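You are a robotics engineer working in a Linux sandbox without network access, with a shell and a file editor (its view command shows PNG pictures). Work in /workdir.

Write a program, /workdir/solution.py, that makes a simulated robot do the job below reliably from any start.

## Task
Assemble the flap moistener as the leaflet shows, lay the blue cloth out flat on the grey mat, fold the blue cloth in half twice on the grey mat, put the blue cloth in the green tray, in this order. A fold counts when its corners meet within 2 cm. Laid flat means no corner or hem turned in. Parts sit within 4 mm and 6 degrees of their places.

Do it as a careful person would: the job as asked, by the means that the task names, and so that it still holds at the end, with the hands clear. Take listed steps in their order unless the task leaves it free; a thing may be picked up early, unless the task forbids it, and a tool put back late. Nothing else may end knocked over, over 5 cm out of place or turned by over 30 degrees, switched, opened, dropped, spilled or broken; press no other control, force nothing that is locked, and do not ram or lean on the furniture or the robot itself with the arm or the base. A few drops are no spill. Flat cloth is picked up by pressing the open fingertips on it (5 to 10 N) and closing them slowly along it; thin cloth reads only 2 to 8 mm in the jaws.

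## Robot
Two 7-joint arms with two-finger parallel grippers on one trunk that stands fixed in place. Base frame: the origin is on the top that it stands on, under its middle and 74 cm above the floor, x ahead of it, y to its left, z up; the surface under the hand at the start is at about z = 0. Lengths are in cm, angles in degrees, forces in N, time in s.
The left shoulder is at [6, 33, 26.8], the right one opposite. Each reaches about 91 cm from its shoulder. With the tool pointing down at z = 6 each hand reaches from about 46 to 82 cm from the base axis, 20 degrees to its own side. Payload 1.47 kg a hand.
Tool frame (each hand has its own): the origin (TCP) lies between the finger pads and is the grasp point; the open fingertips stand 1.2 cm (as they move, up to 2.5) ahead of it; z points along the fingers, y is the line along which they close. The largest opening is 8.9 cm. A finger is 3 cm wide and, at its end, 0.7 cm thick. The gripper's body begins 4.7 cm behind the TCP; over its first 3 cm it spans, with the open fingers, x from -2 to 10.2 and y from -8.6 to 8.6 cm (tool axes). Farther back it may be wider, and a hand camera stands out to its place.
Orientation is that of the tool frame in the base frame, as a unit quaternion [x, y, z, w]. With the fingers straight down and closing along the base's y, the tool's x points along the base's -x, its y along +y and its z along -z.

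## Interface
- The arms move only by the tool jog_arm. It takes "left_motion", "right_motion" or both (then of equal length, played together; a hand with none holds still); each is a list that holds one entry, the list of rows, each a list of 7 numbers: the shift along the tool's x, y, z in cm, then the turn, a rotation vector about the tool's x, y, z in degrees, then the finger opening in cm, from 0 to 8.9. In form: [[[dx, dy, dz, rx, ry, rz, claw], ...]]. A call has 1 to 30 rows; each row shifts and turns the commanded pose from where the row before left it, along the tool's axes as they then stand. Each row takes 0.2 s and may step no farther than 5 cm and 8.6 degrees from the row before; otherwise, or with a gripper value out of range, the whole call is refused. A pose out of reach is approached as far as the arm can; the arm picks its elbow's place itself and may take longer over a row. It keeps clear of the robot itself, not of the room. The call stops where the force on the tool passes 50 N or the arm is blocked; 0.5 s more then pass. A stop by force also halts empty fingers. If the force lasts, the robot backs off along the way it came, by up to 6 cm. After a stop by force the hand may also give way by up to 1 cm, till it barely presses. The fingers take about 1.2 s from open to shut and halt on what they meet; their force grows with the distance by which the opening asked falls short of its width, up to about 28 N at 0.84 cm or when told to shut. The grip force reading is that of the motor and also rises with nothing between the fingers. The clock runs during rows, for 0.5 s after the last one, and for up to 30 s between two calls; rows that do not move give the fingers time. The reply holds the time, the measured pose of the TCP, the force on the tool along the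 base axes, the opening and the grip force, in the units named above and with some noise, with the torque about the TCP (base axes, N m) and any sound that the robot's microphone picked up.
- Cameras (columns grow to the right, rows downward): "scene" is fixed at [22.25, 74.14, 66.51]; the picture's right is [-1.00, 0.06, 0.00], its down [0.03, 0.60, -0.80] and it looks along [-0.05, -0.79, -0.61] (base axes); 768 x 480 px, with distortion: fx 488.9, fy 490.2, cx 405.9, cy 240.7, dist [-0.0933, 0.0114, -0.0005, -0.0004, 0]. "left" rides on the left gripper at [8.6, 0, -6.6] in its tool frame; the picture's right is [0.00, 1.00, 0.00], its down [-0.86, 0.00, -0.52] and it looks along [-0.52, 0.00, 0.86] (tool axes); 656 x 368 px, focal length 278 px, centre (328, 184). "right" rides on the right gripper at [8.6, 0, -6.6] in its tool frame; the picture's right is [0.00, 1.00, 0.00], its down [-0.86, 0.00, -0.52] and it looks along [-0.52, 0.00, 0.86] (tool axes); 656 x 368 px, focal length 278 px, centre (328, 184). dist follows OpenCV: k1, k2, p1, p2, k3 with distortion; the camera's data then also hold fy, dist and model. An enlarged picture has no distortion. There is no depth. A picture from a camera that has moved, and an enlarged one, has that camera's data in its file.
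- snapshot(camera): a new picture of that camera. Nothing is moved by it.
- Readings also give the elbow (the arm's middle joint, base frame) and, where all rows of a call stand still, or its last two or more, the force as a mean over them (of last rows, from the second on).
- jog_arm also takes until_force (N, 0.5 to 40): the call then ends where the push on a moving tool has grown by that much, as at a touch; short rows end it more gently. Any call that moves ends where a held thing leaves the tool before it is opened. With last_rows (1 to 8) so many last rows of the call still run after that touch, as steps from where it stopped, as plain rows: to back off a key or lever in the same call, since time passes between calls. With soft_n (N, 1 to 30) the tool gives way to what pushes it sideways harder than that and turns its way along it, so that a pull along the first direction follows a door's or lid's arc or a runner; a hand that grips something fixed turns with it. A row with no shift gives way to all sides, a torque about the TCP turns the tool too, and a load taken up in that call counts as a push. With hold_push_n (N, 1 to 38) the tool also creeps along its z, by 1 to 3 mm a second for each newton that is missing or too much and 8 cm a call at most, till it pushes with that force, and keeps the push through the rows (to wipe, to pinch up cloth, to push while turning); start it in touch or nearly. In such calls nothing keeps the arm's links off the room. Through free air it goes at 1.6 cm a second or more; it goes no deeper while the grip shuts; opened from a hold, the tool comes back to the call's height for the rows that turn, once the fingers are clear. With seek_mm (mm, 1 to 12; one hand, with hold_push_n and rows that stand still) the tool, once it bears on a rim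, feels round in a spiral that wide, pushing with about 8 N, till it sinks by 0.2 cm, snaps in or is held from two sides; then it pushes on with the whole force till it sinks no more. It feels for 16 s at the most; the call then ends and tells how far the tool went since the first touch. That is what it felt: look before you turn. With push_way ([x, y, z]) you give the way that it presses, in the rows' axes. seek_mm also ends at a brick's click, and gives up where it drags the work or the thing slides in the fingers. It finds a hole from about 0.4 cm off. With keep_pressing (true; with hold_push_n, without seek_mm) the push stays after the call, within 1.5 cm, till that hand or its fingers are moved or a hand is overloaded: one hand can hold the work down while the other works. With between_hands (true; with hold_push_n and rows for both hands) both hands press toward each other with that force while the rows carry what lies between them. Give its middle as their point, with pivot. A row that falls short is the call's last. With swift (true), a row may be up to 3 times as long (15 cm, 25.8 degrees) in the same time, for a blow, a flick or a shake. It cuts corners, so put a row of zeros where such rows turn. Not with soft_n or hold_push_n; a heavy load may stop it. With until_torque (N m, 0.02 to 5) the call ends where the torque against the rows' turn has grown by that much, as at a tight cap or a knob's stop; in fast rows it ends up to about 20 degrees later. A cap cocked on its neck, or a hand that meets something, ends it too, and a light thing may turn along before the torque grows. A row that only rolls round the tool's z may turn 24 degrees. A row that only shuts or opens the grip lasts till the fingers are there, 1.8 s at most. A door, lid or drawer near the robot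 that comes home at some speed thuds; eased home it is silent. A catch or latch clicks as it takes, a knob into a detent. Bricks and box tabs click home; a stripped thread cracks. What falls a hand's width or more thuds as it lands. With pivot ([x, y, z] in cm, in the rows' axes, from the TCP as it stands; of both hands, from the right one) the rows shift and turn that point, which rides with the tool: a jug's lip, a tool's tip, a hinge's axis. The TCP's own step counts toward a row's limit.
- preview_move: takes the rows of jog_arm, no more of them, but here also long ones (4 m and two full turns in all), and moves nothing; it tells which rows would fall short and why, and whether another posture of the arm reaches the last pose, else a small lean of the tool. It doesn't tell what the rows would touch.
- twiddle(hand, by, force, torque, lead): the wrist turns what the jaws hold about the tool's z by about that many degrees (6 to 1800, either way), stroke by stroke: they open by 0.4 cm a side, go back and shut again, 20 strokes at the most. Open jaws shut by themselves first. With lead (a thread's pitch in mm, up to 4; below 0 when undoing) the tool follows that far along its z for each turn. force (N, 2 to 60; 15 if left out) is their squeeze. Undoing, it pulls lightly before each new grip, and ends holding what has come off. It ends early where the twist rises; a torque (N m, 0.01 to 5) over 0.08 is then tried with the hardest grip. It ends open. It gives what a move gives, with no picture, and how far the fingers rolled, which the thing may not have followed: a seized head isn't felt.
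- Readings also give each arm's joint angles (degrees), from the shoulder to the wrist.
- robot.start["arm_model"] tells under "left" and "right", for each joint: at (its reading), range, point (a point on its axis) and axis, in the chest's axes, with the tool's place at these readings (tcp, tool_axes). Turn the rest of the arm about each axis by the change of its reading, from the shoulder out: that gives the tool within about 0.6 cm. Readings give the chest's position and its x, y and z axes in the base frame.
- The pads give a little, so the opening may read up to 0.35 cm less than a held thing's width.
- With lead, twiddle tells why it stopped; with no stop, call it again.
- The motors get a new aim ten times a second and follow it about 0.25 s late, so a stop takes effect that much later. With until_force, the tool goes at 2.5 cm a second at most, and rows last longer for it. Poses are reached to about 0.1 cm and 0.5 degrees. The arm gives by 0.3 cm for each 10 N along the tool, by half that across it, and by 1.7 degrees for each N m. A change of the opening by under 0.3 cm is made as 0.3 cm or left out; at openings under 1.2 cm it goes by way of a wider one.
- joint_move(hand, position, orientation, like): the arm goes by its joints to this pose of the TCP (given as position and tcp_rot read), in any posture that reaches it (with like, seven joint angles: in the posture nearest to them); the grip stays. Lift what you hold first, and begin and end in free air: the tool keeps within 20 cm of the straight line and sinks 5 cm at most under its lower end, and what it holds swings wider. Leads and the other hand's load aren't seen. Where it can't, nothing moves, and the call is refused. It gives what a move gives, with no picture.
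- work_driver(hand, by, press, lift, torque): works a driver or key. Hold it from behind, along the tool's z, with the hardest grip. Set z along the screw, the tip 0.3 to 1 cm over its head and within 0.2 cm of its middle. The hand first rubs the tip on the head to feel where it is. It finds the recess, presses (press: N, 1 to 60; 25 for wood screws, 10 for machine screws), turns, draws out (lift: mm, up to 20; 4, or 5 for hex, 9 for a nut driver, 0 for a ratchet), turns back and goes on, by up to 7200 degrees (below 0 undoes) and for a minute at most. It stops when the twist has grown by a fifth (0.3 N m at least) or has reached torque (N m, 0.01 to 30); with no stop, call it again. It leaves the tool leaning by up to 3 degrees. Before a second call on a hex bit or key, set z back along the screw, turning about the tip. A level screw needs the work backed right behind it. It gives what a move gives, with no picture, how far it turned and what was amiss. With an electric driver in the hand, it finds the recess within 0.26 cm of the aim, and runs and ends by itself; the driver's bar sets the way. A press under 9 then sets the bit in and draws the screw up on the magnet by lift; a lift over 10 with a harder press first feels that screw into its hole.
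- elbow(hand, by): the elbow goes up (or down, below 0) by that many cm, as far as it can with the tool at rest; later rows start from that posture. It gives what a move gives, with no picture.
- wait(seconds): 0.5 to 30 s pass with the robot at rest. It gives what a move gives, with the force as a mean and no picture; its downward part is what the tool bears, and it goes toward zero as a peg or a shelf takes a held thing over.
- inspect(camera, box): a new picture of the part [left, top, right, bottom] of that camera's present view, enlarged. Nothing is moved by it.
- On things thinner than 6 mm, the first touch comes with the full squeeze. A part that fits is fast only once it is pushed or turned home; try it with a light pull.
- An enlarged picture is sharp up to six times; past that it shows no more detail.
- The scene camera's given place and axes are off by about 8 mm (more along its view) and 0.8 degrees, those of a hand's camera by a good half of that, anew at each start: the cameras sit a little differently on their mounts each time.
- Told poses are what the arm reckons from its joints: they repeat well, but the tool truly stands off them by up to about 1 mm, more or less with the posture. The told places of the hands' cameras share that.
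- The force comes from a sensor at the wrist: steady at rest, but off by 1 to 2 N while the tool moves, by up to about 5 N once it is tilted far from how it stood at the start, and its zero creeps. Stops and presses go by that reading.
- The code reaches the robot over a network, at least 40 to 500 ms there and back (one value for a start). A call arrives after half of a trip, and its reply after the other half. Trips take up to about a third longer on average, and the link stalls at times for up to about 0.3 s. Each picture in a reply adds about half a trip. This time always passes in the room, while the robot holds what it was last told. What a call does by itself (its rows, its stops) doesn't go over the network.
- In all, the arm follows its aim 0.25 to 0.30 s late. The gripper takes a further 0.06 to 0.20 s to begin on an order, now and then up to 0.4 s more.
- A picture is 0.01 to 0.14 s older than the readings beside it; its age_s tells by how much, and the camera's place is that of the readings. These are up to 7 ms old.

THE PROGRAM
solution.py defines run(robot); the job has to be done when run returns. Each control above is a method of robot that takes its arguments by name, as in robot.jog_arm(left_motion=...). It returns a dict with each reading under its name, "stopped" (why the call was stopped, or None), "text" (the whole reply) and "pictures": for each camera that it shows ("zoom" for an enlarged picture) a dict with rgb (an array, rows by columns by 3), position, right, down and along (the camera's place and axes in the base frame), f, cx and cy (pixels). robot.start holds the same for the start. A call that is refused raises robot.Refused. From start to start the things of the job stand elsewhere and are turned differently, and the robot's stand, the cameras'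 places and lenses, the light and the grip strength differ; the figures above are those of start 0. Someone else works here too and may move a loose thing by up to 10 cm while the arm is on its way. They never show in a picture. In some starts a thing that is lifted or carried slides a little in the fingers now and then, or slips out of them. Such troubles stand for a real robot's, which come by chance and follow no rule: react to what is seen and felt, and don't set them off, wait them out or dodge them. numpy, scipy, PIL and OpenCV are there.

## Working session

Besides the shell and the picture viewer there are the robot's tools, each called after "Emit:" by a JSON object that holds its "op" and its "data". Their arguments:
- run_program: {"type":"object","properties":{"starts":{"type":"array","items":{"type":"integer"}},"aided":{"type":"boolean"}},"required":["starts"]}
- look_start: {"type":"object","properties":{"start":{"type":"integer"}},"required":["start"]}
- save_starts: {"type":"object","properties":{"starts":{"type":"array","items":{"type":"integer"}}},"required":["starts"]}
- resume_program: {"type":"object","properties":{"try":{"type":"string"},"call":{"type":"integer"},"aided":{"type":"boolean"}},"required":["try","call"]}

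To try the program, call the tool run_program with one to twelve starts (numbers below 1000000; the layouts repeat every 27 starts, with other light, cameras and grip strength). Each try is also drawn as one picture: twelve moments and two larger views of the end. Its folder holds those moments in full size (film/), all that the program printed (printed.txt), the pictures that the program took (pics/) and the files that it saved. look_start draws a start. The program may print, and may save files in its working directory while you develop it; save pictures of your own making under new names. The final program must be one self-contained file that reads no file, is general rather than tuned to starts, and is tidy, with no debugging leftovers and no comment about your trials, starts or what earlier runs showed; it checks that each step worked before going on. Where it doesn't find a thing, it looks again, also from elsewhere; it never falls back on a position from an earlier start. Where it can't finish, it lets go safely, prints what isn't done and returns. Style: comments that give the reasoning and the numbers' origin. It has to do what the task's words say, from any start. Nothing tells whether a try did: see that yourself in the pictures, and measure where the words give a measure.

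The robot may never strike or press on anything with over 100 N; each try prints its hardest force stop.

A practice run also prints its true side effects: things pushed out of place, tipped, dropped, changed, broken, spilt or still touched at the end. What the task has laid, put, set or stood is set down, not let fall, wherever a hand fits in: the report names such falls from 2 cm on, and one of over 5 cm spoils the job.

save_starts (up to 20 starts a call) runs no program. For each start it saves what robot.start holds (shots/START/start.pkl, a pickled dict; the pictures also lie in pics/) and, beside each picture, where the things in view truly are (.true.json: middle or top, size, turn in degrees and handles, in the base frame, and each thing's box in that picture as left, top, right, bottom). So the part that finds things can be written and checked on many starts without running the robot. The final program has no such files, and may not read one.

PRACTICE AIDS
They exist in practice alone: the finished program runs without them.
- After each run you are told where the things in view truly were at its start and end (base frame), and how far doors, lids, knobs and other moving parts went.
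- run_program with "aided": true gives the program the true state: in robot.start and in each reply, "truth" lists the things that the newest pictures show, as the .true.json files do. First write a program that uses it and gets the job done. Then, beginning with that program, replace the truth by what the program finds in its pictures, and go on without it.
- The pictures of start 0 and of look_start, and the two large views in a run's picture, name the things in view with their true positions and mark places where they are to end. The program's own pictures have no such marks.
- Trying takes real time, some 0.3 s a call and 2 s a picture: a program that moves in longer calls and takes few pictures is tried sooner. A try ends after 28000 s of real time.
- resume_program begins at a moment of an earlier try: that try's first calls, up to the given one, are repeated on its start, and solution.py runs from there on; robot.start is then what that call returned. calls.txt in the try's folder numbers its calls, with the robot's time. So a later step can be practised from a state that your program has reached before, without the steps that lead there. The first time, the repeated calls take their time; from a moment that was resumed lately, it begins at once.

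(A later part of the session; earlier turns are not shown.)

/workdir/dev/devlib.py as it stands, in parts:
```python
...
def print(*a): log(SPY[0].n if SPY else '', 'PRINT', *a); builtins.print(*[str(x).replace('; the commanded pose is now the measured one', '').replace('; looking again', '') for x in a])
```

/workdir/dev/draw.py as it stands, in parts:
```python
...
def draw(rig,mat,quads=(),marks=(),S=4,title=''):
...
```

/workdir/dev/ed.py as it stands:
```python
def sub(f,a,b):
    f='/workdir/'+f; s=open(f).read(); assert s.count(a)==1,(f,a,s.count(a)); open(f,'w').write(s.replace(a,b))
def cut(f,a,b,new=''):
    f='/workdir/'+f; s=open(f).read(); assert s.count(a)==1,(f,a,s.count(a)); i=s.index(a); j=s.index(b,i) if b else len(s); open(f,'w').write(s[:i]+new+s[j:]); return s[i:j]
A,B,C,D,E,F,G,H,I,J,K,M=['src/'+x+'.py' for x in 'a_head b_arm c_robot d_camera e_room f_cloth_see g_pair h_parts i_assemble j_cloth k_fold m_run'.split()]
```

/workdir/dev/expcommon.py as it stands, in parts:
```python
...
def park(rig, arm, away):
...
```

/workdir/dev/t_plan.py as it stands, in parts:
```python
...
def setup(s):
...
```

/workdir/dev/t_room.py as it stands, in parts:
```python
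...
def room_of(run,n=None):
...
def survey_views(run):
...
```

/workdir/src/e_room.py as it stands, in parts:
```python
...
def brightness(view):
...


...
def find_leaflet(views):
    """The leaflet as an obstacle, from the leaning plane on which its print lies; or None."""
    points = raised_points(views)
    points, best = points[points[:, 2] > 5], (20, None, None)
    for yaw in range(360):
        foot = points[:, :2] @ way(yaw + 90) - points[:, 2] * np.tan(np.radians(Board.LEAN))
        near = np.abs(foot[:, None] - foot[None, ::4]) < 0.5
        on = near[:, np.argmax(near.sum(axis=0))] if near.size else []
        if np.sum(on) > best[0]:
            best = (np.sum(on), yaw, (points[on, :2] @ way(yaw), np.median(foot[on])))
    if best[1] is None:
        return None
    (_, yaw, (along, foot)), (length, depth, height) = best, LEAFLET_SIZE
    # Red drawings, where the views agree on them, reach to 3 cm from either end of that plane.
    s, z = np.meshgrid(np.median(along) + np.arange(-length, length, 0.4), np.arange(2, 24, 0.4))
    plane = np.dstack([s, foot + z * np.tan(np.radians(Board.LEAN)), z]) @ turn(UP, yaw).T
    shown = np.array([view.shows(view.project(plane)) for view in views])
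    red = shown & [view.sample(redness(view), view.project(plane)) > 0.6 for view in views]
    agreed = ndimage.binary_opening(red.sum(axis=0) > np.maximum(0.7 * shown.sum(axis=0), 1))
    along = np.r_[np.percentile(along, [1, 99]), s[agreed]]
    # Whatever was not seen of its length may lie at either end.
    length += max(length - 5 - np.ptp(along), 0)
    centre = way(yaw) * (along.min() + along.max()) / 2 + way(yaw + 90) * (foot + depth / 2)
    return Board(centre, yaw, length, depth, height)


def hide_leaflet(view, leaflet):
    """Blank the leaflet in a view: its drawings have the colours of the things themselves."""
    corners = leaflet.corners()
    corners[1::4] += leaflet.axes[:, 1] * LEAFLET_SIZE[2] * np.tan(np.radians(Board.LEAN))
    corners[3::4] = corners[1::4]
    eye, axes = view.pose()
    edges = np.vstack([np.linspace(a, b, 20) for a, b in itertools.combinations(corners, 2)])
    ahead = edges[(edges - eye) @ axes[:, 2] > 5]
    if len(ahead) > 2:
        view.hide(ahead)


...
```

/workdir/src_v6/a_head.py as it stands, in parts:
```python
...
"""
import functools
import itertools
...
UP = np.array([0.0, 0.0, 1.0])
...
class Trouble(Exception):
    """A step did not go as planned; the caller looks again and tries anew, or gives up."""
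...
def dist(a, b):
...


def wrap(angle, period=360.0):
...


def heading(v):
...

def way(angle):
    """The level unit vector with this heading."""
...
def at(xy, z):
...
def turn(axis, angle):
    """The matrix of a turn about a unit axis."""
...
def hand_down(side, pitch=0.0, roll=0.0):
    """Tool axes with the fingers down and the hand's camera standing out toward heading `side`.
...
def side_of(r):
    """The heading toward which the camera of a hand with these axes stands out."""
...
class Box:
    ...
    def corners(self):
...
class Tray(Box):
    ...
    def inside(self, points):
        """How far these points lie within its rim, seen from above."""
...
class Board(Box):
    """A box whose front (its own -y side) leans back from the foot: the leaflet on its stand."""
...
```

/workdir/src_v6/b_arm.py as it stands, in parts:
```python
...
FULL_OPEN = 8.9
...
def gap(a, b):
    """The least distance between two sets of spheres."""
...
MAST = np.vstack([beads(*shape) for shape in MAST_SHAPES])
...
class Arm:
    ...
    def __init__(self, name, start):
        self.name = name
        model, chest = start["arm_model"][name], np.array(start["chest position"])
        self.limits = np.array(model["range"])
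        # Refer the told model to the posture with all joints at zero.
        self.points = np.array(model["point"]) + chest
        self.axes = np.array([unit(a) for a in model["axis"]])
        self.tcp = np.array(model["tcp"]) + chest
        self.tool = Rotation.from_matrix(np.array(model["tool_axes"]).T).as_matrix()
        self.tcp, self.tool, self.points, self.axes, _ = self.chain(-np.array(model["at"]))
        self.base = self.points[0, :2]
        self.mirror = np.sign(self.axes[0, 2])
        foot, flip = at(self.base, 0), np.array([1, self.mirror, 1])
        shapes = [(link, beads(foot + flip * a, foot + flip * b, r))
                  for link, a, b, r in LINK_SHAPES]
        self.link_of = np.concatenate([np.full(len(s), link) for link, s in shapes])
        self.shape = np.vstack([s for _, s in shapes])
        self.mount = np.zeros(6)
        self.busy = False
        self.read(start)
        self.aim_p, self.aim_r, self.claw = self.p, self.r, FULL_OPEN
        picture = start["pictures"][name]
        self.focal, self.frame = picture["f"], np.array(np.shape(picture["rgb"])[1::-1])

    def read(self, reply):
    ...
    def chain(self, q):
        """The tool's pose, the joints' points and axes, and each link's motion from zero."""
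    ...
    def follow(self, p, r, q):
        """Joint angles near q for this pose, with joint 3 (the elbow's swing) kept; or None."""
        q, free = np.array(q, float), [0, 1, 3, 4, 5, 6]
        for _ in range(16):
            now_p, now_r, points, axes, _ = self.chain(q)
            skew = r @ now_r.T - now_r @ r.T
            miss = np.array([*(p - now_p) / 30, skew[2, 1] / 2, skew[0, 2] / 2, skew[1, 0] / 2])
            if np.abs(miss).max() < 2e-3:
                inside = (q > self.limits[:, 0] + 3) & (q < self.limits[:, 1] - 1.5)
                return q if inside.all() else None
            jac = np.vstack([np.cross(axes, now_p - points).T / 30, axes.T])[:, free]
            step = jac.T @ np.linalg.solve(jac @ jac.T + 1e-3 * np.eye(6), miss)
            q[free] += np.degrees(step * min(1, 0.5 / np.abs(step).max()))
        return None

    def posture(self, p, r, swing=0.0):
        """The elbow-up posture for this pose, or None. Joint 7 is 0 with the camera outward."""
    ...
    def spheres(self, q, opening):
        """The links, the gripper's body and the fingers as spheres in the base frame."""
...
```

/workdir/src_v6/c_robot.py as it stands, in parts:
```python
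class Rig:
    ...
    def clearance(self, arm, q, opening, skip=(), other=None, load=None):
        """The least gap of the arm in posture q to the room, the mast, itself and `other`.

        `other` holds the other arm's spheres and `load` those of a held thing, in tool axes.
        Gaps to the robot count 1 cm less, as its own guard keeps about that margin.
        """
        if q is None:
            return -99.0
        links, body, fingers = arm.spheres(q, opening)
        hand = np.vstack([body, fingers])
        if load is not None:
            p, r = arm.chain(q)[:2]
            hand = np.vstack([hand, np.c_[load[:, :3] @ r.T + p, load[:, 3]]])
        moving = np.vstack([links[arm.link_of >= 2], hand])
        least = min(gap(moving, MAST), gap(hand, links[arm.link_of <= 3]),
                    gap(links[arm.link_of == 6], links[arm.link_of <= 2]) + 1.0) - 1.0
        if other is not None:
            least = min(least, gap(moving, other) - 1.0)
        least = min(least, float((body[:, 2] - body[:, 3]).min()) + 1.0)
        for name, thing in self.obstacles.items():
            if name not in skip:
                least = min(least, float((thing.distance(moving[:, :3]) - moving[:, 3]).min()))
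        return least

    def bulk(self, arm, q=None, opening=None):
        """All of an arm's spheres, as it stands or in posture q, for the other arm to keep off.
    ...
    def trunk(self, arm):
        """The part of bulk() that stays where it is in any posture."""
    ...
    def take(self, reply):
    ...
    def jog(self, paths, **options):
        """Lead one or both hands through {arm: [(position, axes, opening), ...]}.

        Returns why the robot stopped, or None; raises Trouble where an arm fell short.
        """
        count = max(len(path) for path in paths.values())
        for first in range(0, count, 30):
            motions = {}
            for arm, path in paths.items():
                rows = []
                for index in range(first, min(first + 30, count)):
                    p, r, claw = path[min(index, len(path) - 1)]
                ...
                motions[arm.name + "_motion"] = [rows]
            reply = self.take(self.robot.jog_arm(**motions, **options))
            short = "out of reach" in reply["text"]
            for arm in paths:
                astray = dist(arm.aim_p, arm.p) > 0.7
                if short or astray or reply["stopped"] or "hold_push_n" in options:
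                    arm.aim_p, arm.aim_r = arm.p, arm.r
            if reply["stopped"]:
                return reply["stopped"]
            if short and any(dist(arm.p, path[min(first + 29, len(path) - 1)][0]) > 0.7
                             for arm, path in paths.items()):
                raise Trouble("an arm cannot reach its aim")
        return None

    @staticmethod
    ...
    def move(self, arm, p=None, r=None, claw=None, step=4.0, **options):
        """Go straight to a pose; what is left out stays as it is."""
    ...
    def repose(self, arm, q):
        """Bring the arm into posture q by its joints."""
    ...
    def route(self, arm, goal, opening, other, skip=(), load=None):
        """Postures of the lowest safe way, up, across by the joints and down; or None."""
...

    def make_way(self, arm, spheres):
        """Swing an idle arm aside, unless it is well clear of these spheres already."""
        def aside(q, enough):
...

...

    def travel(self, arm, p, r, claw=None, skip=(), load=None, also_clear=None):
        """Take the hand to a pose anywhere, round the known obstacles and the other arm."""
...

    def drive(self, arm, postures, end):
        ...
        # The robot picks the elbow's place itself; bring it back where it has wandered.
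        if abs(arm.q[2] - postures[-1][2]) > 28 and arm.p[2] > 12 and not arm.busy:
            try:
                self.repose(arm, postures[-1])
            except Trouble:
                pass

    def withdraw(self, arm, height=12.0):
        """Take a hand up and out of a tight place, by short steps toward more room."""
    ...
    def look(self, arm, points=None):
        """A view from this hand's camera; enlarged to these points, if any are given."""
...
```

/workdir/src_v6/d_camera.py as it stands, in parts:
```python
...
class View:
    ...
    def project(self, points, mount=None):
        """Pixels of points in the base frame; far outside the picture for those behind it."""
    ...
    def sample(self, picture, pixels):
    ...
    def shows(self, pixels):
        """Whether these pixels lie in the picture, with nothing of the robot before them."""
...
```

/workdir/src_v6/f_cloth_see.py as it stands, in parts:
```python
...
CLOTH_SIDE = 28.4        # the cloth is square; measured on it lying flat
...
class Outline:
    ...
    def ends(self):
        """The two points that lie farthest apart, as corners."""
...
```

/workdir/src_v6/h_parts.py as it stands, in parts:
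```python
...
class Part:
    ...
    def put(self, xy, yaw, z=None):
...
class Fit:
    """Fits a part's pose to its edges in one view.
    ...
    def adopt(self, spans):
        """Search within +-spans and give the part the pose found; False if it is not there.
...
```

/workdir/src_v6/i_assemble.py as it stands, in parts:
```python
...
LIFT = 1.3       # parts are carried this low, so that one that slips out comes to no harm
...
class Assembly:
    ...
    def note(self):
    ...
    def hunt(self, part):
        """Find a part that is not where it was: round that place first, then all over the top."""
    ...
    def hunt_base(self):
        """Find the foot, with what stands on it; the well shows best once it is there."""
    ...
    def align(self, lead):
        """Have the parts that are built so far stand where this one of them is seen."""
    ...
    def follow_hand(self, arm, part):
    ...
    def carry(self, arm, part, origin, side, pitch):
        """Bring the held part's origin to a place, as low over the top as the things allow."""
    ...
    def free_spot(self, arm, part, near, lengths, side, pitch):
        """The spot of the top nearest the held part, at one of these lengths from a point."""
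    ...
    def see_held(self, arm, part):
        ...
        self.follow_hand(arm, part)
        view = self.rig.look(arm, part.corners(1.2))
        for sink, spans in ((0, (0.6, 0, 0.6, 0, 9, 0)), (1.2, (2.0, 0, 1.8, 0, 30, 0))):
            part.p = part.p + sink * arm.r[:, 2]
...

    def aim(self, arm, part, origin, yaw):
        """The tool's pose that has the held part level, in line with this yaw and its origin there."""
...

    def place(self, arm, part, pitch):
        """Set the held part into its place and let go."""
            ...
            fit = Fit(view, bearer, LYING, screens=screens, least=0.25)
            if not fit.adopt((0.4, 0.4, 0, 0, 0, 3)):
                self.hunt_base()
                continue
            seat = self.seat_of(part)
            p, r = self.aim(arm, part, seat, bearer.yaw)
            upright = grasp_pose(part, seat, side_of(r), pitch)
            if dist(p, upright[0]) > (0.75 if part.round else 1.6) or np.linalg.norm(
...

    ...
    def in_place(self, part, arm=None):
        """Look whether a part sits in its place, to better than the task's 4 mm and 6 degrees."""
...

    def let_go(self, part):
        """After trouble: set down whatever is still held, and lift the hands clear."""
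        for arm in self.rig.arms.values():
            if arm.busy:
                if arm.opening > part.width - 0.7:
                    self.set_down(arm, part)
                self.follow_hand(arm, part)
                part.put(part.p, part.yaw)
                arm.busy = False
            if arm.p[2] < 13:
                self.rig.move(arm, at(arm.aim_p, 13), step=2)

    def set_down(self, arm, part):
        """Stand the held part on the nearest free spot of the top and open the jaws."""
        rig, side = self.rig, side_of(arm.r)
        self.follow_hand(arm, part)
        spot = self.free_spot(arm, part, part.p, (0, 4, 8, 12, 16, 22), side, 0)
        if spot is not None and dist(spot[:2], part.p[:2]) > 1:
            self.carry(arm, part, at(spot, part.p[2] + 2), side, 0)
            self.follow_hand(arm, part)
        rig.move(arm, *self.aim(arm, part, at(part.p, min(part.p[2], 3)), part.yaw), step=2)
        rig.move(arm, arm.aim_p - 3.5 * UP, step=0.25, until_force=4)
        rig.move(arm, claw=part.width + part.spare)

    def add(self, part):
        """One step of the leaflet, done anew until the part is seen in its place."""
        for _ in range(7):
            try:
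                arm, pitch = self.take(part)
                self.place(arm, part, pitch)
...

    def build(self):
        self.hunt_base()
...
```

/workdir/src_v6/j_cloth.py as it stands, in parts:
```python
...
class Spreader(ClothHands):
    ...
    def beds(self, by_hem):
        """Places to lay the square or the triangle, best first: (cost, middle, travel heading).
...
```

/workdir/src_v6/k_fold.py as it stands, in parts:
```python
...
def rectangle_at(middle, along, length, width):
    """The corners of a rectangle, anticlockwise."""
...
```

View /workdir/view/a.png

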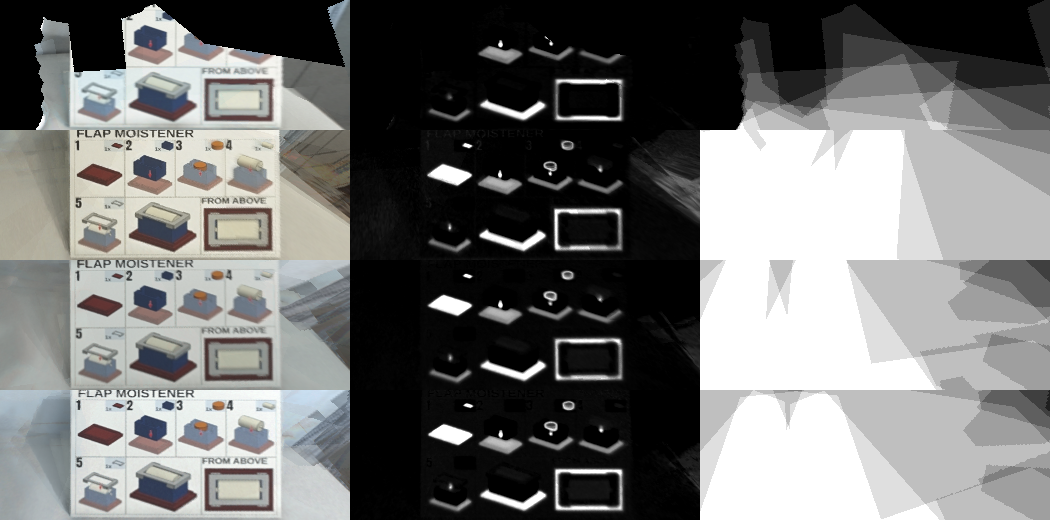

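```bash
cd /workdir/dev; python3 - <<'EOF'
from ed import *
cut(E,'''    # Red drawings, where the views agree''','''def hide_leaflet''','''    # On that plane the views agree on the paper's two ends: light inside, darker outside.
    first, last = np.percentile(along, [3, 97])
    middles = np.arange(last - length / 2 - 2, first + length / 2 + 2, 0.3)
    s, z = np.meshgrid(middles, np.arange(2, height - 2, 0.5))
    support = 0 * middles
    for view, end in itertools.product(views, (-1, 1)):
        inner, outer = (view.project(np.dstack(
            [s + end * (length / 2 + step), foot + z * np.tan(np.radians(Board.LEAN)), z])
            @ turn(UP, yaw).T) for step in (-0.5, 0.5))
        fall = view.sample(brightness(view), inner) - view.sample(brightness(view), outer)
        support += (np.clip(fall, -0.1, 0.1) * view.shows(inner) * view.shows(outer)).sum(axis=0)
    centre = way(yaw) * middles[np.argmax(support)] + way(yaw + 90) * (foot + depth / 2)
    return Board(centre, yaw, length + 1, depth, height)


''')
sub(E,'''    first, last = np.percentile(along, [3, 97])
    middles = np.arange(last - length / 2 - 2, first + length / 2 + 2, 0.3)
''','''    middles = np.median(along) + np.arange(-length / 2, length / 2, 0.3)
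''')
EOF
sed -n '/^def find_leaflet/,/^def hide_leaflet/p' ../src/e_room.py | tail -22; cat > t_x.py <<'EOF'
from t_room import *
import glob,os
for run in sorted(glob.glob('/workdir/runs/056_start*'))+sorted(glob.glob('/workdir/runs/023_start*'))+sorted(glob.glob('/workdir/runs/020_start*'))+sorted(glob.glob('/workdir/runs/019_start*')):
    run=os.path.basename(run)
    try: vs,T=survey_views(run)
    except Exception as e: print(run,e); continue
    b=find_leaflet(vs[:12]); t=T['moistener leaflet']
    if b is None: print(run,None,len(vs)); continue
    print(run,len(vs),'off',np.round((b.centre[:2]-t['centre'][:2])@b.axes[:2,:2],1),'yaw %.1f'%wrap(heading(b.axes[:,0])-t['yaw'],180))
EOF
OMP_NUM_THREADS=1 python3 t_x.py 2>&1 | cut -c1-70 | paste - -
```

```text
        near = np.abs(foot[:, None] - foot[None, ::4]) < 0.5
        on = near[:, np.argmax(near.sum(axis=0))] if near.size else []
        if np.sum(on) > best[0]:
            best = (np.sum(on), yaw, (points[on, :2] @ way(yaw), np.median(foot[on])))
    if best[1] is None:
        return None
    (_, yaw, (along, foot)), (length, depth, height) = best, LEAFLET_SIZE
    # On that plane the views agree on the paper's two ends: light inside, darker outside.
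    middles = np.median(along) + np.arange(-length / 2, length / 2, 0.3)
    s, z = np.meshgrid(middles, np.arange(2, height - 2, 0.5))
    support = 0 * middles
    for view, end in itertools.product(views, (-1, 1)):
        inner, outer = (view.project(np.dstack(
            [s + end * (length / 2 + step), foot + z * np.tan(np.radians(Board.LEAN)), z])
            @ turn(UP, yaw).T) for step in (-0.5, 0.5))
        fall = view.sample(brightness(view), inner) - view.sample(brightness(view), outer)
        support += (np.clip(fall, -0.1, 0.1) * view.shows(inner) * view.shows(outer)).sum(axis=0)
    centre = way(yaw) * middles[np.argmax(support)] + way(yaw + 90) * (foot + depth / 2)
    return Board(centre, yaw, length + 1, depth, height)


def hide_leaflet(view, leaflet):
056_start1 12 off [-0.3 -0.3] yaw 0.0	056_start10 12 off [ 0.4 -0.4] yaw 0.0
056_start14 12 off [ 0.2 -0.3] yaw 0.0	056_start2 12 off [ 0.2 -0. ] yaw 0.0
056_start25 12 off [ 0.2 -0.4] yaw 0.0	056_start3 12 off [-0.  -0.3] yaw 0.0
056_start5 12 off [-0.2 -0.4] yaw -1.0	056_start6 12 off [-0.1 -0.1] yaw 0.0
023_start1 12 off [-0.2 -0.3] yaw 0.0	023_start11 12 off [-0.1 -0.4] yaw -1.0
023_start13 12 off [-0.2 -0.3] yaw 0.0	023_start14 12 off [ 0.4 -0.4] yaw 0.0
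023_start2 12 off [0.2 0. ] yaw 0.0	023_start20 12 off [ 0.1 -0.3] yaw -0.0
023_start23 12 off [ 0.2 -0.3] yaw -0.0	023_start3 12 off [-0.  -0.3] yaw 0.0
023_start5 12 off [-0.3 -0.4] yaw -1.0	023_start9 12 off [-0.2 -0.4] yaw -1.0
020_start1 12 off [-0.2 -0.3] yaw 0.0	020_start11 12 off [ 0.1 -0.3] yaw -0.0
020_start13 12 off [-0.1 -0.3] yaw 0.0	020_start14 12 off [ 0.3 -0.4] yaw 0.0
020_start23 12 off [ 0.3 -0.3] yaw -0.0	020_start25 12 off [-0.2 -0.5] yaw -1.0
020_start3 13 off [-0.2 -0.3] yaw 0.0	020_start5 12 off [ 0.3 -0.2] yaw -0.0
019_start0 12 off [-0.2 -0.7] yaw -1.0	019_start13 12 off [-0.  -0.3] yaw 0.0
019_start2 12 off [0.3 0. ] yaw 0.0	019_start25 12 off [-0.3 -0.5] yaw -1.0
019_start32 12 off [ 0.2 -0.1] yaw -0.0	019_start47 12 off [ 0.4 -0.1] yaw -0.0
```

```bash
cd /workdir/dev; cat t_plan.py | head -40; grep -n "inspect\|snapshot" ../runs/056_start3/spy.txt | tail -22 | cut -c1-60 | paste - - -; cat > t_x.py <<'EOF'
from t_room import *
import time
rig,mat,job,out=room_of('056_start3',150)
vs,T=survey_views('056_start3'); rig.obstacles['leaflet']=find_leaflet(vs[:12])
print(out.area/CLOTH_SIDE**2,[e.xy for e in out.ends()])
tb=job.beds(False); hb=job.beds(True); print(len(tb),len(hb)); print([(round(b[0],1),np.round(b[1]),round(b[2])) for b in tb[:12]]); print([(round(b[0],1),np.round(b[1]),round(b[2])) for b in hb[:8]])
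cv2.imwrite('../view/a.png',draw(rig,mat,[out.loop]+[rectangle_at(b[1],way(b[2]),22,38) for b in tb[:2]]+[rectangle_at(b[1],way(b[2]),28.4,28.4) for b in hb[:1]]))
EOF
OMP_NUM_THREADS=1 python3 t_x.py
```

```text
# offline: can the cloth steps be planned in every layout?
from t_feas import *
import time
np.set_printoptions(precision=1,suppress=True)
MATS={3:8,12:8,18:8}
def mat_of(s,T):
    if 'grey mat' in T: m=T['grey mat']; return np.array([*m['top'][:2],m['yaw']])
    if s in MATS: return np.array([13.6,-9,-45])
    return np.array([28.3,{0:9,4:24,7:19,16:19,17:14,19:19,21:19}[s],-90])
def square(c,yaw,a=CLOTH_SIDE,b=CLOTH_SIDE): return Outline(placed(np.array([[-a,-b,0],[a,-b,0],[a,b,0],[-a,b,0]])/2,(*c,yaw))[:,:2])
class Stop(Exception): pass
def setup(s):
    rig,T=start_rig(s); mat=mat_of(s,T); n=way(mat[2]+90); n=n*np.sign(n@(np.array(T['moistener leaflet']['centre'][:2])-mat[:2])); rig.obstacles['wall']=Wall(mat[:2]+48.5*n,n)
    for k in ('blue well','felt wick','white roller','steel collar','grey mat'): rig.obstacles.pop(k,None)
    f=T['moistener foot']; rig.obstacles['moistener foot']=Box(f['centre'],f['yaw'],11.2,8,7.2)
    if s%27!=6: rig.obstacles['shirts']=Box(mat[:2]+35*left_of(n),mat[2],20,24,7)
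    t=rig.obstacles.pop('green tray',None); g=T.get('green tray')
    rig.obstacles['tray']=Tray(g.get('top',g.get('centre')),g['yaw'],22.4,22.4,2.2) if g else Tray((58,-52) if abs(mat[2]+45)<5 else (30,-45),mat[2],22.4,22.4,2.2)
    return rig,T,mat,Folder(rig,mat,mat)
303:303 1189  snapshot {'camera': 'right'}	315:315 1249  snapshot {'camera': 'left'}	320:320 1261  snapshot {'camera': 'right'}
328:328 1306  snapshot {'camera': 'left'}	333:333 1325  snapshot {'camera': 'right'}	345:345 1396  snapshot {'camera': 'left'}
350:350 1411  snapshot {'camera': 'right'}	358:358 1460  snapshot {'camera': 'left'}	363:363 1475  snapshot {'camera': 'right'}
375:375 1545  snapshot {'camera': 'left'}	380:380 1560  snapshot {'camera': 'right'}	388:388 1599  snapshot {'camera': 'left'}
393:393 1613  snapshot {'camera': 'right'}	401:401 1651  snapshot {'camera': 'left'}	406:406 1662  snapshot {'camera': 'right'}
414:414 1709  snapshot {'camera': 'left'}	416:416 1712  snapshot {'camera': 'left'}	421:421 1726  snapshot {'camera': 'right'}
429:429 1770  snapshot {'camera': 'left'}	434:434 1784  snapshot {'camera': 'right'}	442:442 1824  snapshot {'camera': 'left'}
447:447 1840  snapshot {'camera': 'right'}		
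0.6210708158812035 [array([ 28.7, -20.7]), array([26.5, 18.2])]
24 12
[(0.8, array([24., -7.]), 360), (1.4, array([24.,  6.]), 360), (1.7, array([24., -3.]), 360), (1.9, array([24.,  2.]), 360), (2.1, array([22.,  8.]), 360), (2.5, array([22., -5.]), 360), (2.9, array([24., -3.]), 180), (3.0, array([22.,  4.]), 360), (3.1, array([20., -7.]), 360), (3.2, array([22., -0.]), 360), (np.float64(3.3), array([24.,  2.]), 180), (3.4, array([22., -5.]), 180)]
[(np.float64(2.9), array([ 24., -11.]), 315), (np.float64(2.9), array([ 24., -11.]), 135), (np.float64(2.9), array([ 24., -11.]), 405), (np.float64(2.9), array([ 24., -11.]), 225), (3.4, array([ 22., -13.]), 315), (3.4, array([ 22., -13.]), 225), (3.4, array([ 22., -13.]), 135), (3.4, array([ 22., -13.]), 405)]
```

View /workdir/view/a.png

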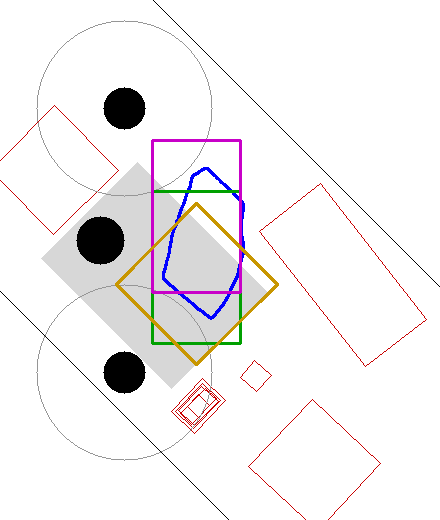

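```bash
cd /workdir/dev; for s in 1 2 5 14 25; do echo "== $s"; grep -n -B1 "would meet\|robot's body\|blocked\|force" ../runs/056_start$s/spy.txt | grep -v until_force | cut -c1-330 | head -8; done
```

```text
== 1
37-37 136 79.8 jog_arm {} L1 p[42.06, -23.95, 8.45] f[0.1, 0.3, -0.2] o7.2 q[62, 49, -7, 67, 6, 63, 48]
--
52-52 166 99.5 jog_arm {} L1 p[19.8, -6.25, 6.33] f[-0.2, 0.1, -2.3] o5.61 q[55, 6, 14, 139, -3, 33, -16]
--
62-62 183 108.5 jog_arm {} L1 p[19.82, -6.31, 6.35] f[0.1, 0.3, -2.3] o5.61 q[55, 7, 15, 139, -3, 33, -15]
--
72-72 199 118.0 jog_arm {} L1 p[19.82, -6.25, 6.39] f[-0.1, 0.1, -2.1] o5.61 q[54, 6, 15, 139, -3, 33, -15]
--
== 2
38-38 146 91.0 jog_arm {} L1 p[13.53, -9.43, 8.48] f[-0.3, -0.1, -0.3] o7.21 q[70, 6, 9, 136, -1, 37, -88]
--
49-49 168 105.8 jog_arm {} L1 p[27.3, -5.49, 6.48] f[-0.2, 0.4, -2.6] o5.59 q[63, 10, -2, 134, 0, 34, -40]
--
58-58 185 118.5 jog_arm {} L2 p[44.95, -14.38, 5.1] f[-0.6, 0.1, -0.2] o5.56 q[59, 40, -11, 90, 9, 50, 14]
--
72-72 210 134.6 jog_arm {} L1 p[27.37, -5.52, 9.95] f[-0.2, 0.0, -0.1] o3.96 q[76, 5, -15, 133, 1, 40, 47]
--
== 5
29-29 125 60.8 jog_arm {} L1 p[2.62, -14.4, 8.51] f[0.2, -0.1, 0.1] o7.2 q[92, 19, 4, 115, -10, 55, -28]
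--
41-41 156 81.2 jog_arm {} L6 p[30.84, 4.77, 11.59] f[0.4, 0.1, -2.3] o5.6 q[59, -7, -10, 145, -2, 42, -128]
42:42 160 83.6 jog_arm {} L9 p[23.35, 4.53, 8.85] f[0.2, 0.1, -2.3] o5.6 q[56, 1, 35, 157, -76, 64, -24] left hand out of reach, approached as far as the arm can: row 9 (row 9: the arm would meet the robot's body; short by 1.0 cm and 8.0 degrees)
== 14
27-27 112 53.9 jog_arm {} L1 p[9.63, -15.87, 8.41] f[0.1, -0.1, 0.3] o7.2 q[91, 15, -6, 123, 2, 41, 35]
--
35-35 127 64.1 jog_arm {} L1 p[21.58, -11.64, 7.1] f[-0.1, -0.3, -2.2] o5.6 q[74, 14, -3, 127, 1, 37, -35]
--
44-44 141 75.2 jog_arm {} L2 p[47.67, -2.15, 5.23] f[0.1, -0.8, 0.5] o5.56 q[56, 29, -17, 110, 12, 42, -28]
--
54-54 159 87.2 jog_arm {} L2 p[21.55, -11.79, 10.01] f[-0.1, -0.5, 0.2] o4.0 q[85, 11, -14, 126, 4, 42, 53]
--
== 25
29-29 123 66.0 jog_arm {} R1 p[31.32, -54.44, 8.44] f[-0.5, -0.4, -0.1] o7.19 q[-41, -16, 2, 164, -13, 21, 39]
--
40-40 143 81.7 jog_arm {} R1 p[23.63, -44.49, 6.18] f[-0.3, -0.1, -2.2] o5.61 q[-23, -39, -29, 179, -10, 38, -91]
--
49-49 162 96.0 jog_arm {} R2 p[45.88, -31.55, 5.16] f[-0.4, -0.4, -0.4] o5.57 q[-14, 8, 14, 138, 1, 38, 29]
--
62-62 183 111.9 jog_arm {} R1 p[24.19, -44.42, 10.0] f[-0.7, 0.3, -0.3] o4.0 q[-31, -38, -1, 171, 0, 52, 4]
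--
```

```bash
cd /workdir/dev; cat > guards.py <<'EOF'
# model gaps at the guard's stops
from t_plan import *
import re,glob,ast
rig,T,mat,job=setup(1)
for run in sys.argv[1:]:
  for f in sorted(glob.glob('/workdir/runs/%s*/spy.txt'%run)):
    Q={};O={};last=-9
    for line in open(f):
        for h,o,q in re.findall(r'([LR])\d+ p\[[^]]*\] f\[[^]]*\] o([\d.]+) q(\[[^]]*\])',line): Q[h]=np.array(ast.literal_eval(q),float); O[h]=float(o)
        if ('would meet' in line or 'out of reach' in line) and len(Q)==2:
            n=int(line.split()[0])
            if n-last<4: last=n; continue
            last=n
            L,R=rig.arms['left'],rig.arms['right']; a=L.spheres(Q['L'],O['L']); b=R.spheres(Q['R'],O['R'])
            na=[str(x) for x in L.link_of]+['body%d'%i for i in range(len(a[1]))]+['f']*len(a[2]); A=np.vstack(a);B=np.vstack(b)
            D=cdist(A[:,:3],B[:,:3])-A[:,3:]-B[:,3]; i,j=np.unravel_index(D.argmin(),D.shape)
            print(f.split('/')[-2],n,re.findall(r'(left|right) hand out of reach.*\((?:row \d+: )?([^;)]*)',line),'gap %.1f L%s R%s'%(D.min(),na[i],na[j]),'mast %.1f %.1f'%(gap(A[len(L.link_of[L.link_of<2]):],MAST),gap(B[len(L.link_of[L.link_of<2]):],MAST)),'L',Q['L'].astype(int),L.chain(Q['L'])[0],'R',Q['R'].astype(int),R.chain(Q['R'])[0])
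EOF
OMP_NUM_THREADS=1 python3 guards.py 056 | cut -c1-260
```

```text
056_start1 128 [('left', 'the arm would meet the other arm')] gap 1.6 L6 R2 mast 12.5 21.1 L [ 85  21  -5 115   8  35 152] [ 14.9 -22.5   9.9] R [-13 -16  24 110   6  84  -6] [ 45.1 -22.4  36.2]
056_start14 302 [('left', 'the arm is stretched')] gap 7.7 L6 R1 mast 11.5 20.9 L [ 72  79   9  23   0  73 113] [ 23.5 -39.7   4.2] R [  2 -17 -27 110  -7  84   7] [ 41.1 -53.2  36.5]
056_start14 313 [('left', 'the arm is stretched')] gap 7.9 L6 R1 mast 11.9 20.8 L [ 72  78   7  25   1  70 120] [ 24.5 -40.2   4.4] R [  4 -15 -16 110  -4  84   4] [ 45.1 -43.3  36.2]
056_start2 139 [('right', 'the arm would meet the other arm')] gap 2.6 L2 Rbody13 mast 21.9 18.2 L [-28 -15  11 111   3  84  -2] [44.7 43.3 35.7] R [ 54  19  22 108  -8  54 -93] [20.7 19.  14.7]
056_start25 405 [('right', 'the arm would meet the other arm')] gap 3.1 Lbody1 R2 mast 18.7 26.3 L [  71   12    8   81   -1   86 -100] [ 17.1 -19.7  35.9] R [-104  -10   46   85    8  102   -7] [ 32.6 -64.8  46.2]
056_start5 42 [('left', "the arm would meet the robot's body")] gap 25.9 L5 R2 mast -0.5 21.3 L [ 56   1  35 157 -76  64 -24] [23.6  4.5  9. ] R [-130  -15   -4  111   -1   83    1] [-22.4 -61.7  36. ]
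```

```bash
cd /workdir/dev; sed -n '398,416p' ../runs/056_start25/spy.txt | cut -c1-250; sed -n '36,44p' ../runs/056_start5/spy.txt | cut -c1-200; grep -n "" ../runs/056_start5/log.txt | head -20 | cut -c1-160
```

```text
398 1558 939.0 joint_move {} R0 p[-13.98, -67.64, 35.96] f[-0.9, -0.6, 0.0] o8.89 q[-115, -15, -3, 111, 0, 83, 0]
399 1560 941.3 jog_arm {} L4 p[24.37, -21.05, 36.66] f[0.5, 0.5, 0.5] o8.84 q[44, 21, 30, 71, 1, 88, -77]
400 1561 942.9 joint_move {} L0 p[24.49, -20.93, 36.68] f[0.5, 0.1, 0.8] o8.84 q[65, 19, 0, 70, 12, 89, -84]
401 1561  snapshot {'camera': 'left'}
402 1562 944.6 jog_arm {} R2 p[-14.01, -67.66, 36.05] f[-0.6, -0.6, -0.5] o8.89 q[-115, -15, -3, 110, 0, 84, 0]
403 1564 947.4 jog_arm {} L9 p[16.62, -19.55, 35.38] f[0.6, 0.4, 0.6] o8.84 q[71, 12, 8, 81, -1, 86, -100]
404 1565  snapshot {'camera': 'left'}
405 1570 953.4 jog_arm {} R28 p[32.28, -65.04, 46.28] f[-0.8, 0.1, -0.7] o8.89 q[-104, -10, 46, 85, 8, 102, -7] right hand out of reach, approached as far as the arm can: row 18 (row 18: the arm would meet the other arm; short by 1.7 cm and 2.0 degre
406 1571 954.6 jog_arm {} R14 p[32.8, -64.7, 46.44] f[-0.2, -0.6, 0.0] o8.89 q[-104, -10, 46, 84, 8, 102, -6] right hand out of reach, approached as far as the arm can: row 1 (row 1: the arm would meet the other arm; short by 2.5 cm and 2.0 degrees)
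407 1572 955.9 jog_arm {} R14 p[32.79, -64.7, 46.43] f[-0.1, -0.4, -0.1] o8.89 q[-104, -10, 46, 84, 8, 102, -6] right hand out of reach, approached as far as the arm can: row 1 (row 1: the arm would meet the other arm; short by 3.1 cm and 3.0 degrees
408 1575 958.5 jog_arm {} R14 p[46.93, -48.58, 46.37] f[-0.8, -0.8, 0.0] o8.89 q[-92, -2, 71, 78, -2, 103, 9] right hand out of reach, approached as far as the arm can: row 7 (row 7: the arm would meet the other arm; short by 0.5 cm and 1.0 degrees)
409 1588 967.4 jog_arm {} R8 p[46.95, -48.43, 46.23] f[-0.4, -0.4, -0.1] o8.89 q[-92, -3, 71, 78, -2, 103, 8] right hand out of reach, approached as far as the arm can: row 1 (row 1: the arm would meet the other arm; short by 3.4 cm and 5.0 degrees)
410 1589 968.8 jog_arm {} R9 p[46.95, -48.43, 46.22] f[-0.3, -0.7, -0.2] o8.89 q[-92, -3, 71, 78, -2, 103, 8] right hand out of reach, approached as far as the arm can: row 1 (row 1: the arm would meet the other arm; short by 2.1 cm and 4.0 degrees)
411 1590 970.0 jog_arm {} R9 p[46.95, -48.43, 46.22] f[-0.3, -0.6, -0.3] o8.89 q[-92, -3, 71, 78, -2, 103, 8] right hand out of reach, approached as far as the arm can: row 1 (row 1: the arm would meet the other arm; short by 2.1 cm and 4.0 degrees)
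412 1592 971.2 jog_arm {} R9 p[46.95, -48.43, 46.22] f[-0.6, -0.7, -0.5] o8.89 q[-92, -3, 71, 78, -2, 103, 8] right hand out of reach, approached as far as the arm can: row 1 (row 1: the arm would meet the other arm; short by 2.1 cm and 4.0 degrees)
413 1593 972.3 jog_arm {} R9 p[46.95, -48.43, 46.22] f[-0.3, -0.7, -0.2] o8.89 q[-92, -3, 71, 78, -2, 103, 8] right hand out of reach, approached as far as the arm can: row 1 (row 1: the arm would meet the other arm; short by 2.1 cm and 4.0 degrees)
414 1594 973.6 jog_arm {} R9 p[46.95, -48.43, 46.22] f[-0.6, -0.6, -0.3] o8.89 q[-92, -3, 71, 78, -2, 103, 8] right hand out of reach, approached as far as the arm can: row 1 (row 1: the arm would meet the other arm; short by 2.1 cm and 4.0 degrees)
415 1595 974.7 jog_arm {} R9 p[46.95, -48.43, 46.22] f[-0.2, -0.8, -0.2] o8.89 q[-92, -3, 71, 78, -2, 103, 8] right hand out of reach, approached as far as the arm can: row 1 (row 1: the arm would meet the other arm; short by 2.1 cm and 4.0 degrees)
416 1596 975.9 jog_arm {} R9 p[46.95, -48.43, 46.22] f[-0.4, -0.9, -0.5] o8.89 q[-92, -3, 71, 78, -2, 103, 8] right hand out of reach, approached as far as the arm can: row 1 (row 1: the arm would meet the other arm; short by 2.1 cm and 4.0 degrees)
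36 145 75.7 jog_arm {} L12 p[25.9, -17.4, 5.45] f[0.0, -0.4, -2.1] o5.6 q[70, 25, 0, 115, -19, 37, -92]
37 146  inspect {'camera': 'left', 'box': [36, 38, 623, 368]}
38 150 78.5 jog_arm {} L7 p[29.31, -7.32, 10.11] f[0.2, 0.0, -2.1] o5.6 q[62, 7, 0, 132, -18, 36, -101]
39 151  inspect {'camera': 'left', 'box': [67, 40, 588, 333]}
40 152  inspect {'camera': 'left', 'box': [135, 0, 522, 216]}
41 156 81.2 jog_arm {} L6 p[30.84, 4.77, 11.59] f[0.4, 0.1, -2.3] o5.6 q[59, -7, -10, 145, -2, 42, -128]
42 160 83.6 jog_arm {} L9 p[23.35, 4.53, 8.85] f[0.2, 0.1, -2.3] o5.6 q[56, 1, 35, 157, -76, 64, -24] left hand out of reach, approached as far as the arm can: row 9 (row 9: the arm would meet the rob
43 164 85.9 jog_arm {'until_force': 8} L2 p[25.47, 6.73, 11.82] f[0.1, -0.1, -2.3] o5.6 q[54, -11, 32, 163, -74, 57, -31]
44 167 87.7 jog_arm {'until_force': 8} L1 p[25.47, 6.79, 14.75] f[-0.1, 0.0, -2.4] o5.6 q[56, -19, 31, 164, -68, 56, -39]
1:24 adopt foot 0.79 [26.24 -7.32  0.16] yaw 0.8 tilt 0.9 moved [-0.06  0.07  0.16] 
2:24 make_room  
3:28 adopt well 0.96 [  2.99 -14.08   0.12] yaw 48.4 tilt 0.3 moved [ 0.09 -0.07  0.12] 
4:33 take well left pitch -12 open 5.6 
5:37 adopt well 0.74 [ 26.35 -17.39   1.06] yaw 0.9 tilt 0.4 moved [0.03 0.   0.27] 
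6:37 adopt well 0.69 [ 24.39 -17.43  -0.6 ] yaw 0.5 tilt 28.9 moved [ 1.12 -0.01  0.85] 
7:39 adopt well 0.68 [28.51 -7.33  3.73] yaw 1.1 tilt 28.9 moved [-0.62 -0.03  0.47] 
8:39 adopt well 0.81 [27.59 -7.34  2.7 ] yaw 1.2 tilt 56.4 moved [-0.22 -0.02  1.1 ] 
9:40 adopt foot 0.08 [26.24 -7.32  0.  ] yaw 0.8 tilt 0.0 moved [0. 0. 0.] 
10:40 PRINT well: no hand gets a view of [26. -7.  1.]; looking again
11:42 PRINT Giving up: an arm cannot reach its aim.
12:45 PRINT Not done: assemble the flap moistener; lay the cloth flat, fold it and put it in the tray.
```

```bash
cd /workdir/dev; python3 - <<'EOF'
from ed import *
# ---- arm / rig
sub(B,'''                inside = (q > self.limits[:, 0] + 3) & (q < self.limits[:, 1] - 1.5)
                return q if inside.all() else None''','''                inside = (q > self.limits[:, 0] + 3) & (q < self.limits[:, 1] - 1.5)
                # The arm is stretched straight with joint 4 at 23 degrees.
                return q if inside.all() and q[3] > 38 else None''')
sub(B,'''        self.busy = False
        self.read(start)''','''        self.busy = False
        self.halts = []          # poses at which the robot's own guard has stopped this arm
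        self.read(start)''')
sub(C,'''        hand = np.vstack([body, fingers])
        if load is not None:
            p, r = arm.chain(q)[:2]
''','''        hand = np.vstack([body, fingers])
        if load is not None or arm.halts:
            p, r = arm.chain(q)[:2]
        if load is not None:
''')
sub(C,'''        for name, thing in self.obstacles.items():
            if name not in skip:''','''        if any(dist(p, halt_p) < 5 and np.trace(r.T @ halt_r) > 2.7 for halt_p, halt_r in arm.halts):
            least = min(least, 0.0)
        for name, thing in self.obstacles.items():
            if name not in skip:''')
sub(C,'''            reply = self.take(self.robot.jog_arm(**motions, **options))
            short = "out of reach" in reply["text"]
            for arm in paths:
                astray = dist(arm.aim_p, arm.p) > 0.7
                if short or astray or reply["stopped"] or "hold_push_n" in options:
                    arm.aim_p, arm.aim_r = arm.p, arm.r
            if reply["stopped"]:
                return reply["stopped"]
            if short and any(dist(arm.p, path[min(first + 29, len(path) - 1)][0]) > 0.7
                             for arm, path in paths.items()):
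                raise Trouble("an arm cannot reach its aim")
        return None
''','''            reply = self.take(self.robot.jog_arm(**motions, **options))
            short = "out of reach" in reply["text"]
            astray = [arm for arm in paths if dist(arm.aim_p, arm.p) > 0.7]
            for arm in paths:
                if short or arm in astray or reply["stopped"] or "hold_push_n" in options:
                    arm.aim_p, arm.aim_r = arm.p, arm.r
            if reply["stopped"]:
                return reply["stopped"]
            if short and astray:
                astray[0].halts.append((astray[0].p, astray[0].r))
                raise Trouble(f"the {astray[0].name} arm cannot reach its aim")
        return None
''')
cut(C,'''    def make_way(self''','''    def travel(self''','''    def make_way(self, arm, spheres, always=False):
        """Swing an idle arm aside, unless it is well clear of these spheres already."""
        def aside(q, enough):
            """The shoulder cannot get far, but its bulge can be turned away."""
            _, shoulder, rest = np.split(self.bulk(arm, q), np.searchsorted(arm.link_of, (2, 3)))
            return min(gap(rest, spheres), enough) + 5 * min(gap(shoulder[1:], spheres) - 3.0, 0)

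        if arm.busy or (aside(arm.q, 8) == 8 and not always):
            return
        other, parks = self.bulk(self.other(arm)), []
        for bearing, radius in itertools.product(range(-135, 136, 15), (30, 40)):
            pose = at(arm.base + radius * way(bearing), 36), hand_down(bearing)
            q = arm.posture(*pose)
            if self.clearance(arm, q, FULL_OPEN, (), self.trunk(self.other(arm))) > 3:
                parks.append((aside(q, 12) - np.abs(q - arm.q)[:4].max() / 30, q, pose))
        for _, q, pose in sorted(parks, key=lambda park: -park[0])[:8]:
            postures = self.route(arm, q, arm.opening, other)
            if postures is not None:
                return self.drive(arm, postures, (*pose, arm.claw))
        raise Trouble(f"the {arm.name} arm cannot make way")

    def regroup(self):
        """After trouble: lift both hands and park them well apart, to begin afresh from there."""
        for arm in self.arms.values():
            arm.busy = False
            self.withdraw(arm)
        waiting = sorted(self.arms.values(), key=lambda arm: -dist(arm.p[:2], arm.base))
        for arm in waiting * 2:
            with contextlib.suppress(Trouble):
                if arm in waiting:
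                    self.make_way(arm, self.bulk(self.other(arm)), always=True)
                    waiting.remove(arm)

''')
sub(C,'''        if abs(arm.q[2] - postures[-1][2]) > 28 and arm.p[2] > 12 and not arm.busy:
            try:
                self.repose(arm, postures[-1])
            except Trouble:
                pass
''','''        if abs(arm.q[2] - postures[-1][2]) > 22 and arm.p[2] > 12 and not arm.busy:
            with contextlib.suppress(Trouble):
                self.repose(arm, postures[-1])
''')
sub(A,'import functools','import contextlib\nimport functools')

# ---- assembly
cut(I,'''        view = self.rig.look(arm, part.corners(1.2))
        for sink''','''    def aim(self''','''        view, fits = self.rig.look(arm, part.corners(1.2)), []
        for sink, spans in ((0, (0.6, 0, 0.6, 0, 9, 0)), (1.2, (2.0, 0, 1.8, 0, 30, 0))):
            part.p = part.p + sink * arm.r[:, 2]
            fit = Fit(view, part, (3, 0.1, 1.0, 0.7, 12, 0.7), arm.r)
            if fit.adopt(spans):
                fits.append((fit.share - sink / 20, arm.r.T @ (part.p - arm.p), arm.r.T @ part.r))
            self.follow_hand(arm, part)
            if fit.share > 0.75:
                break
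        if not fits:
            raise Trouble(f"the {part.name} is not seen in the fingers")
        self.held = max(fits, key=lambda fitted: fitted[0])[1:]
        self.follow_hand(arm, part)

''')
sub(I,'''            if not fit.adopt((0.4, 0.4, 0, 0, 0, 3)):
                self.hunt_base()
                continue
''','''            if not fit.adopt((0.4, 0.4, 0, 0, 0, 3)):
                if beside is not None:
                    self.carry(arm, part, beside + UP * LIFT, side, pitch)
                self.hunt_base()
                continue
''')
cut(I,'''    def let_go(self''','''    def add(self''','''    def let_go(self, part):
        """After trouble: set down whatever is still held, and take the hands away."""
        for arm in self.rig.arms.values():
            if arm.busy:
                if arm.opening > part.width - 0.7:
                    self.set_down(arm, part)
                self.follow_hand(arm, part)
                part.put(part.p, part.yaw)
            with contextlib.suppress(Trouble):
                self.rig.move(arm, at(arm.aim_p, max(arm.aim_p[2], 9)), step=2)
        self.note()
        self.rig.regroup()

    def set_down(self, arm, part):
        """Stand the held part on the nearest free spot of the top and open the jaws."""
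        rig, side = self.rig, side_of(arm.r)
        self.follow_hand(arm, part)
        with contextlib.suppress(Trouble):
            spot = self.free_spot(arm, part, part.p, (0, 4, 8, 12, 16, 22), side, 0)
            if spot is not None and dist(spot[:2], part.p[:2]) > 1:
                self.carry(arm, part, at(spot, part.p[2] + 2), side, 0)
                self.follow_hand(arm, part)
            rig.move(arm, *self.aim(arm, part, at(part.p, min(part.p[2], 3)), part.yaw), step=2)
        with contextlib.suppress(Trouble):
            rig.move(arm, at(arm.aim_p, 0), step=0.3, until_force=4)
        rig.jog({arm: [(arm.aim_p, arm.aim_r, part.width + part.spare)]})

''')
cut(I,'''        for _ in range(7):
            try:
                arm, pitch = self.take(part)''','''    def build(self''','''        for attempt in range(8):
            try:
                if attempt:
                    self.hunt_base()
                    self.hunt(part)
                arm, pitch = self.take(part)
                self.place(arm, part, pitch)
                if self.in_place(part, arm) or self.in_place(part):
                    self.built.append(part)
                    return self.align(self.well)
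                print(f"{part.name}: not seen in its place; looking again")
            except Trouble as trouble:
                print(f"{part.name}: {trouble}; looking again")
                self.let_go(part)
        raise Trouble(f"the {part.name} is not in its place")

''')
EOF
grep -n "lies_open" -m3 ../runs/056_start14/*.txt | cut -c1-300; cat ../runs/049_start13/log.txt | head -12 | cut -c1-220; ls ../runs/056_start14
```

```text
5 look truth [[18.2, 30.2, 0.3], [46.2, 29.5, 0.1], [45.1, 1.7, 0.1], [16.7, 2.5, 0.5]] 0.98 1.1
5 look area 1.01 long 41 sides [28.75 28.25 28.61 28.45] cut [0.46 0.19 0.56 0.61] over 1.0 hems [0.12, 0.14, 0.16] 
9 release r [47.34  4.43  0.15] 143 8.87
13 look truth [[24.1, 26.0, 0.3], [52.2, 25.3, 0.1], [51.1, -2.5, 0.1], [22.8, -1.7, 0.5]] 0.99 1.0
13 look area 1.00 long 40 sides [28.64 28.19 28.47 28.71] cut [0.45 0.28 0.46 0.67] over 6.9 hems [np.float64(0.1), 0.11, 0.13] 
20 pinched left +0.0 [25.16 23.57  0.58] o 0.20 f [-1.9  0.2  8.5] 
21 pinched right +0.0 [24.81 -0.3   0.15] o 0.20 f [-0.3 -0.8  6.7] 
28 look truth [[50.3, 25.7, 0.8], [52.3, 25.3, 0.1], [51.1, -2.5, 0.1], [51.2, -1.8, 0.8]] 0.51 1.5
28 look area 0.51 long 31 sides [13.96 28.18 14.53 29.31] cut [ 0.21  0.08  0.69 -0.  ] over 6.9 hems [np.float64(0.04), 0.1] 
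  ## fold1 D 2.2 (xy 2.0) 1.0 (xy 0.7) [[50.3, 25.7, 0.8], [52.3, 25.3, 0.1], [51.1, -2.5, 0.1], [51.2, -1.8, 0.8]]
33 release l [31.02 12.    0.2 ] -2 8.87
38 look truth [[42.8, 25.4, 0.8], [44.8, 24.9, 0.1], [42.8, -2.6, 0.1], [42.9, -1.8, 0.8]] 0.51 1.6
calls.txt
film
film.png
fits.pkl
log.txt
mat.pkl
mounts.pkl
pics
pics.pkl
printed.txt
room.pkl
solution.py
spy.txt
```

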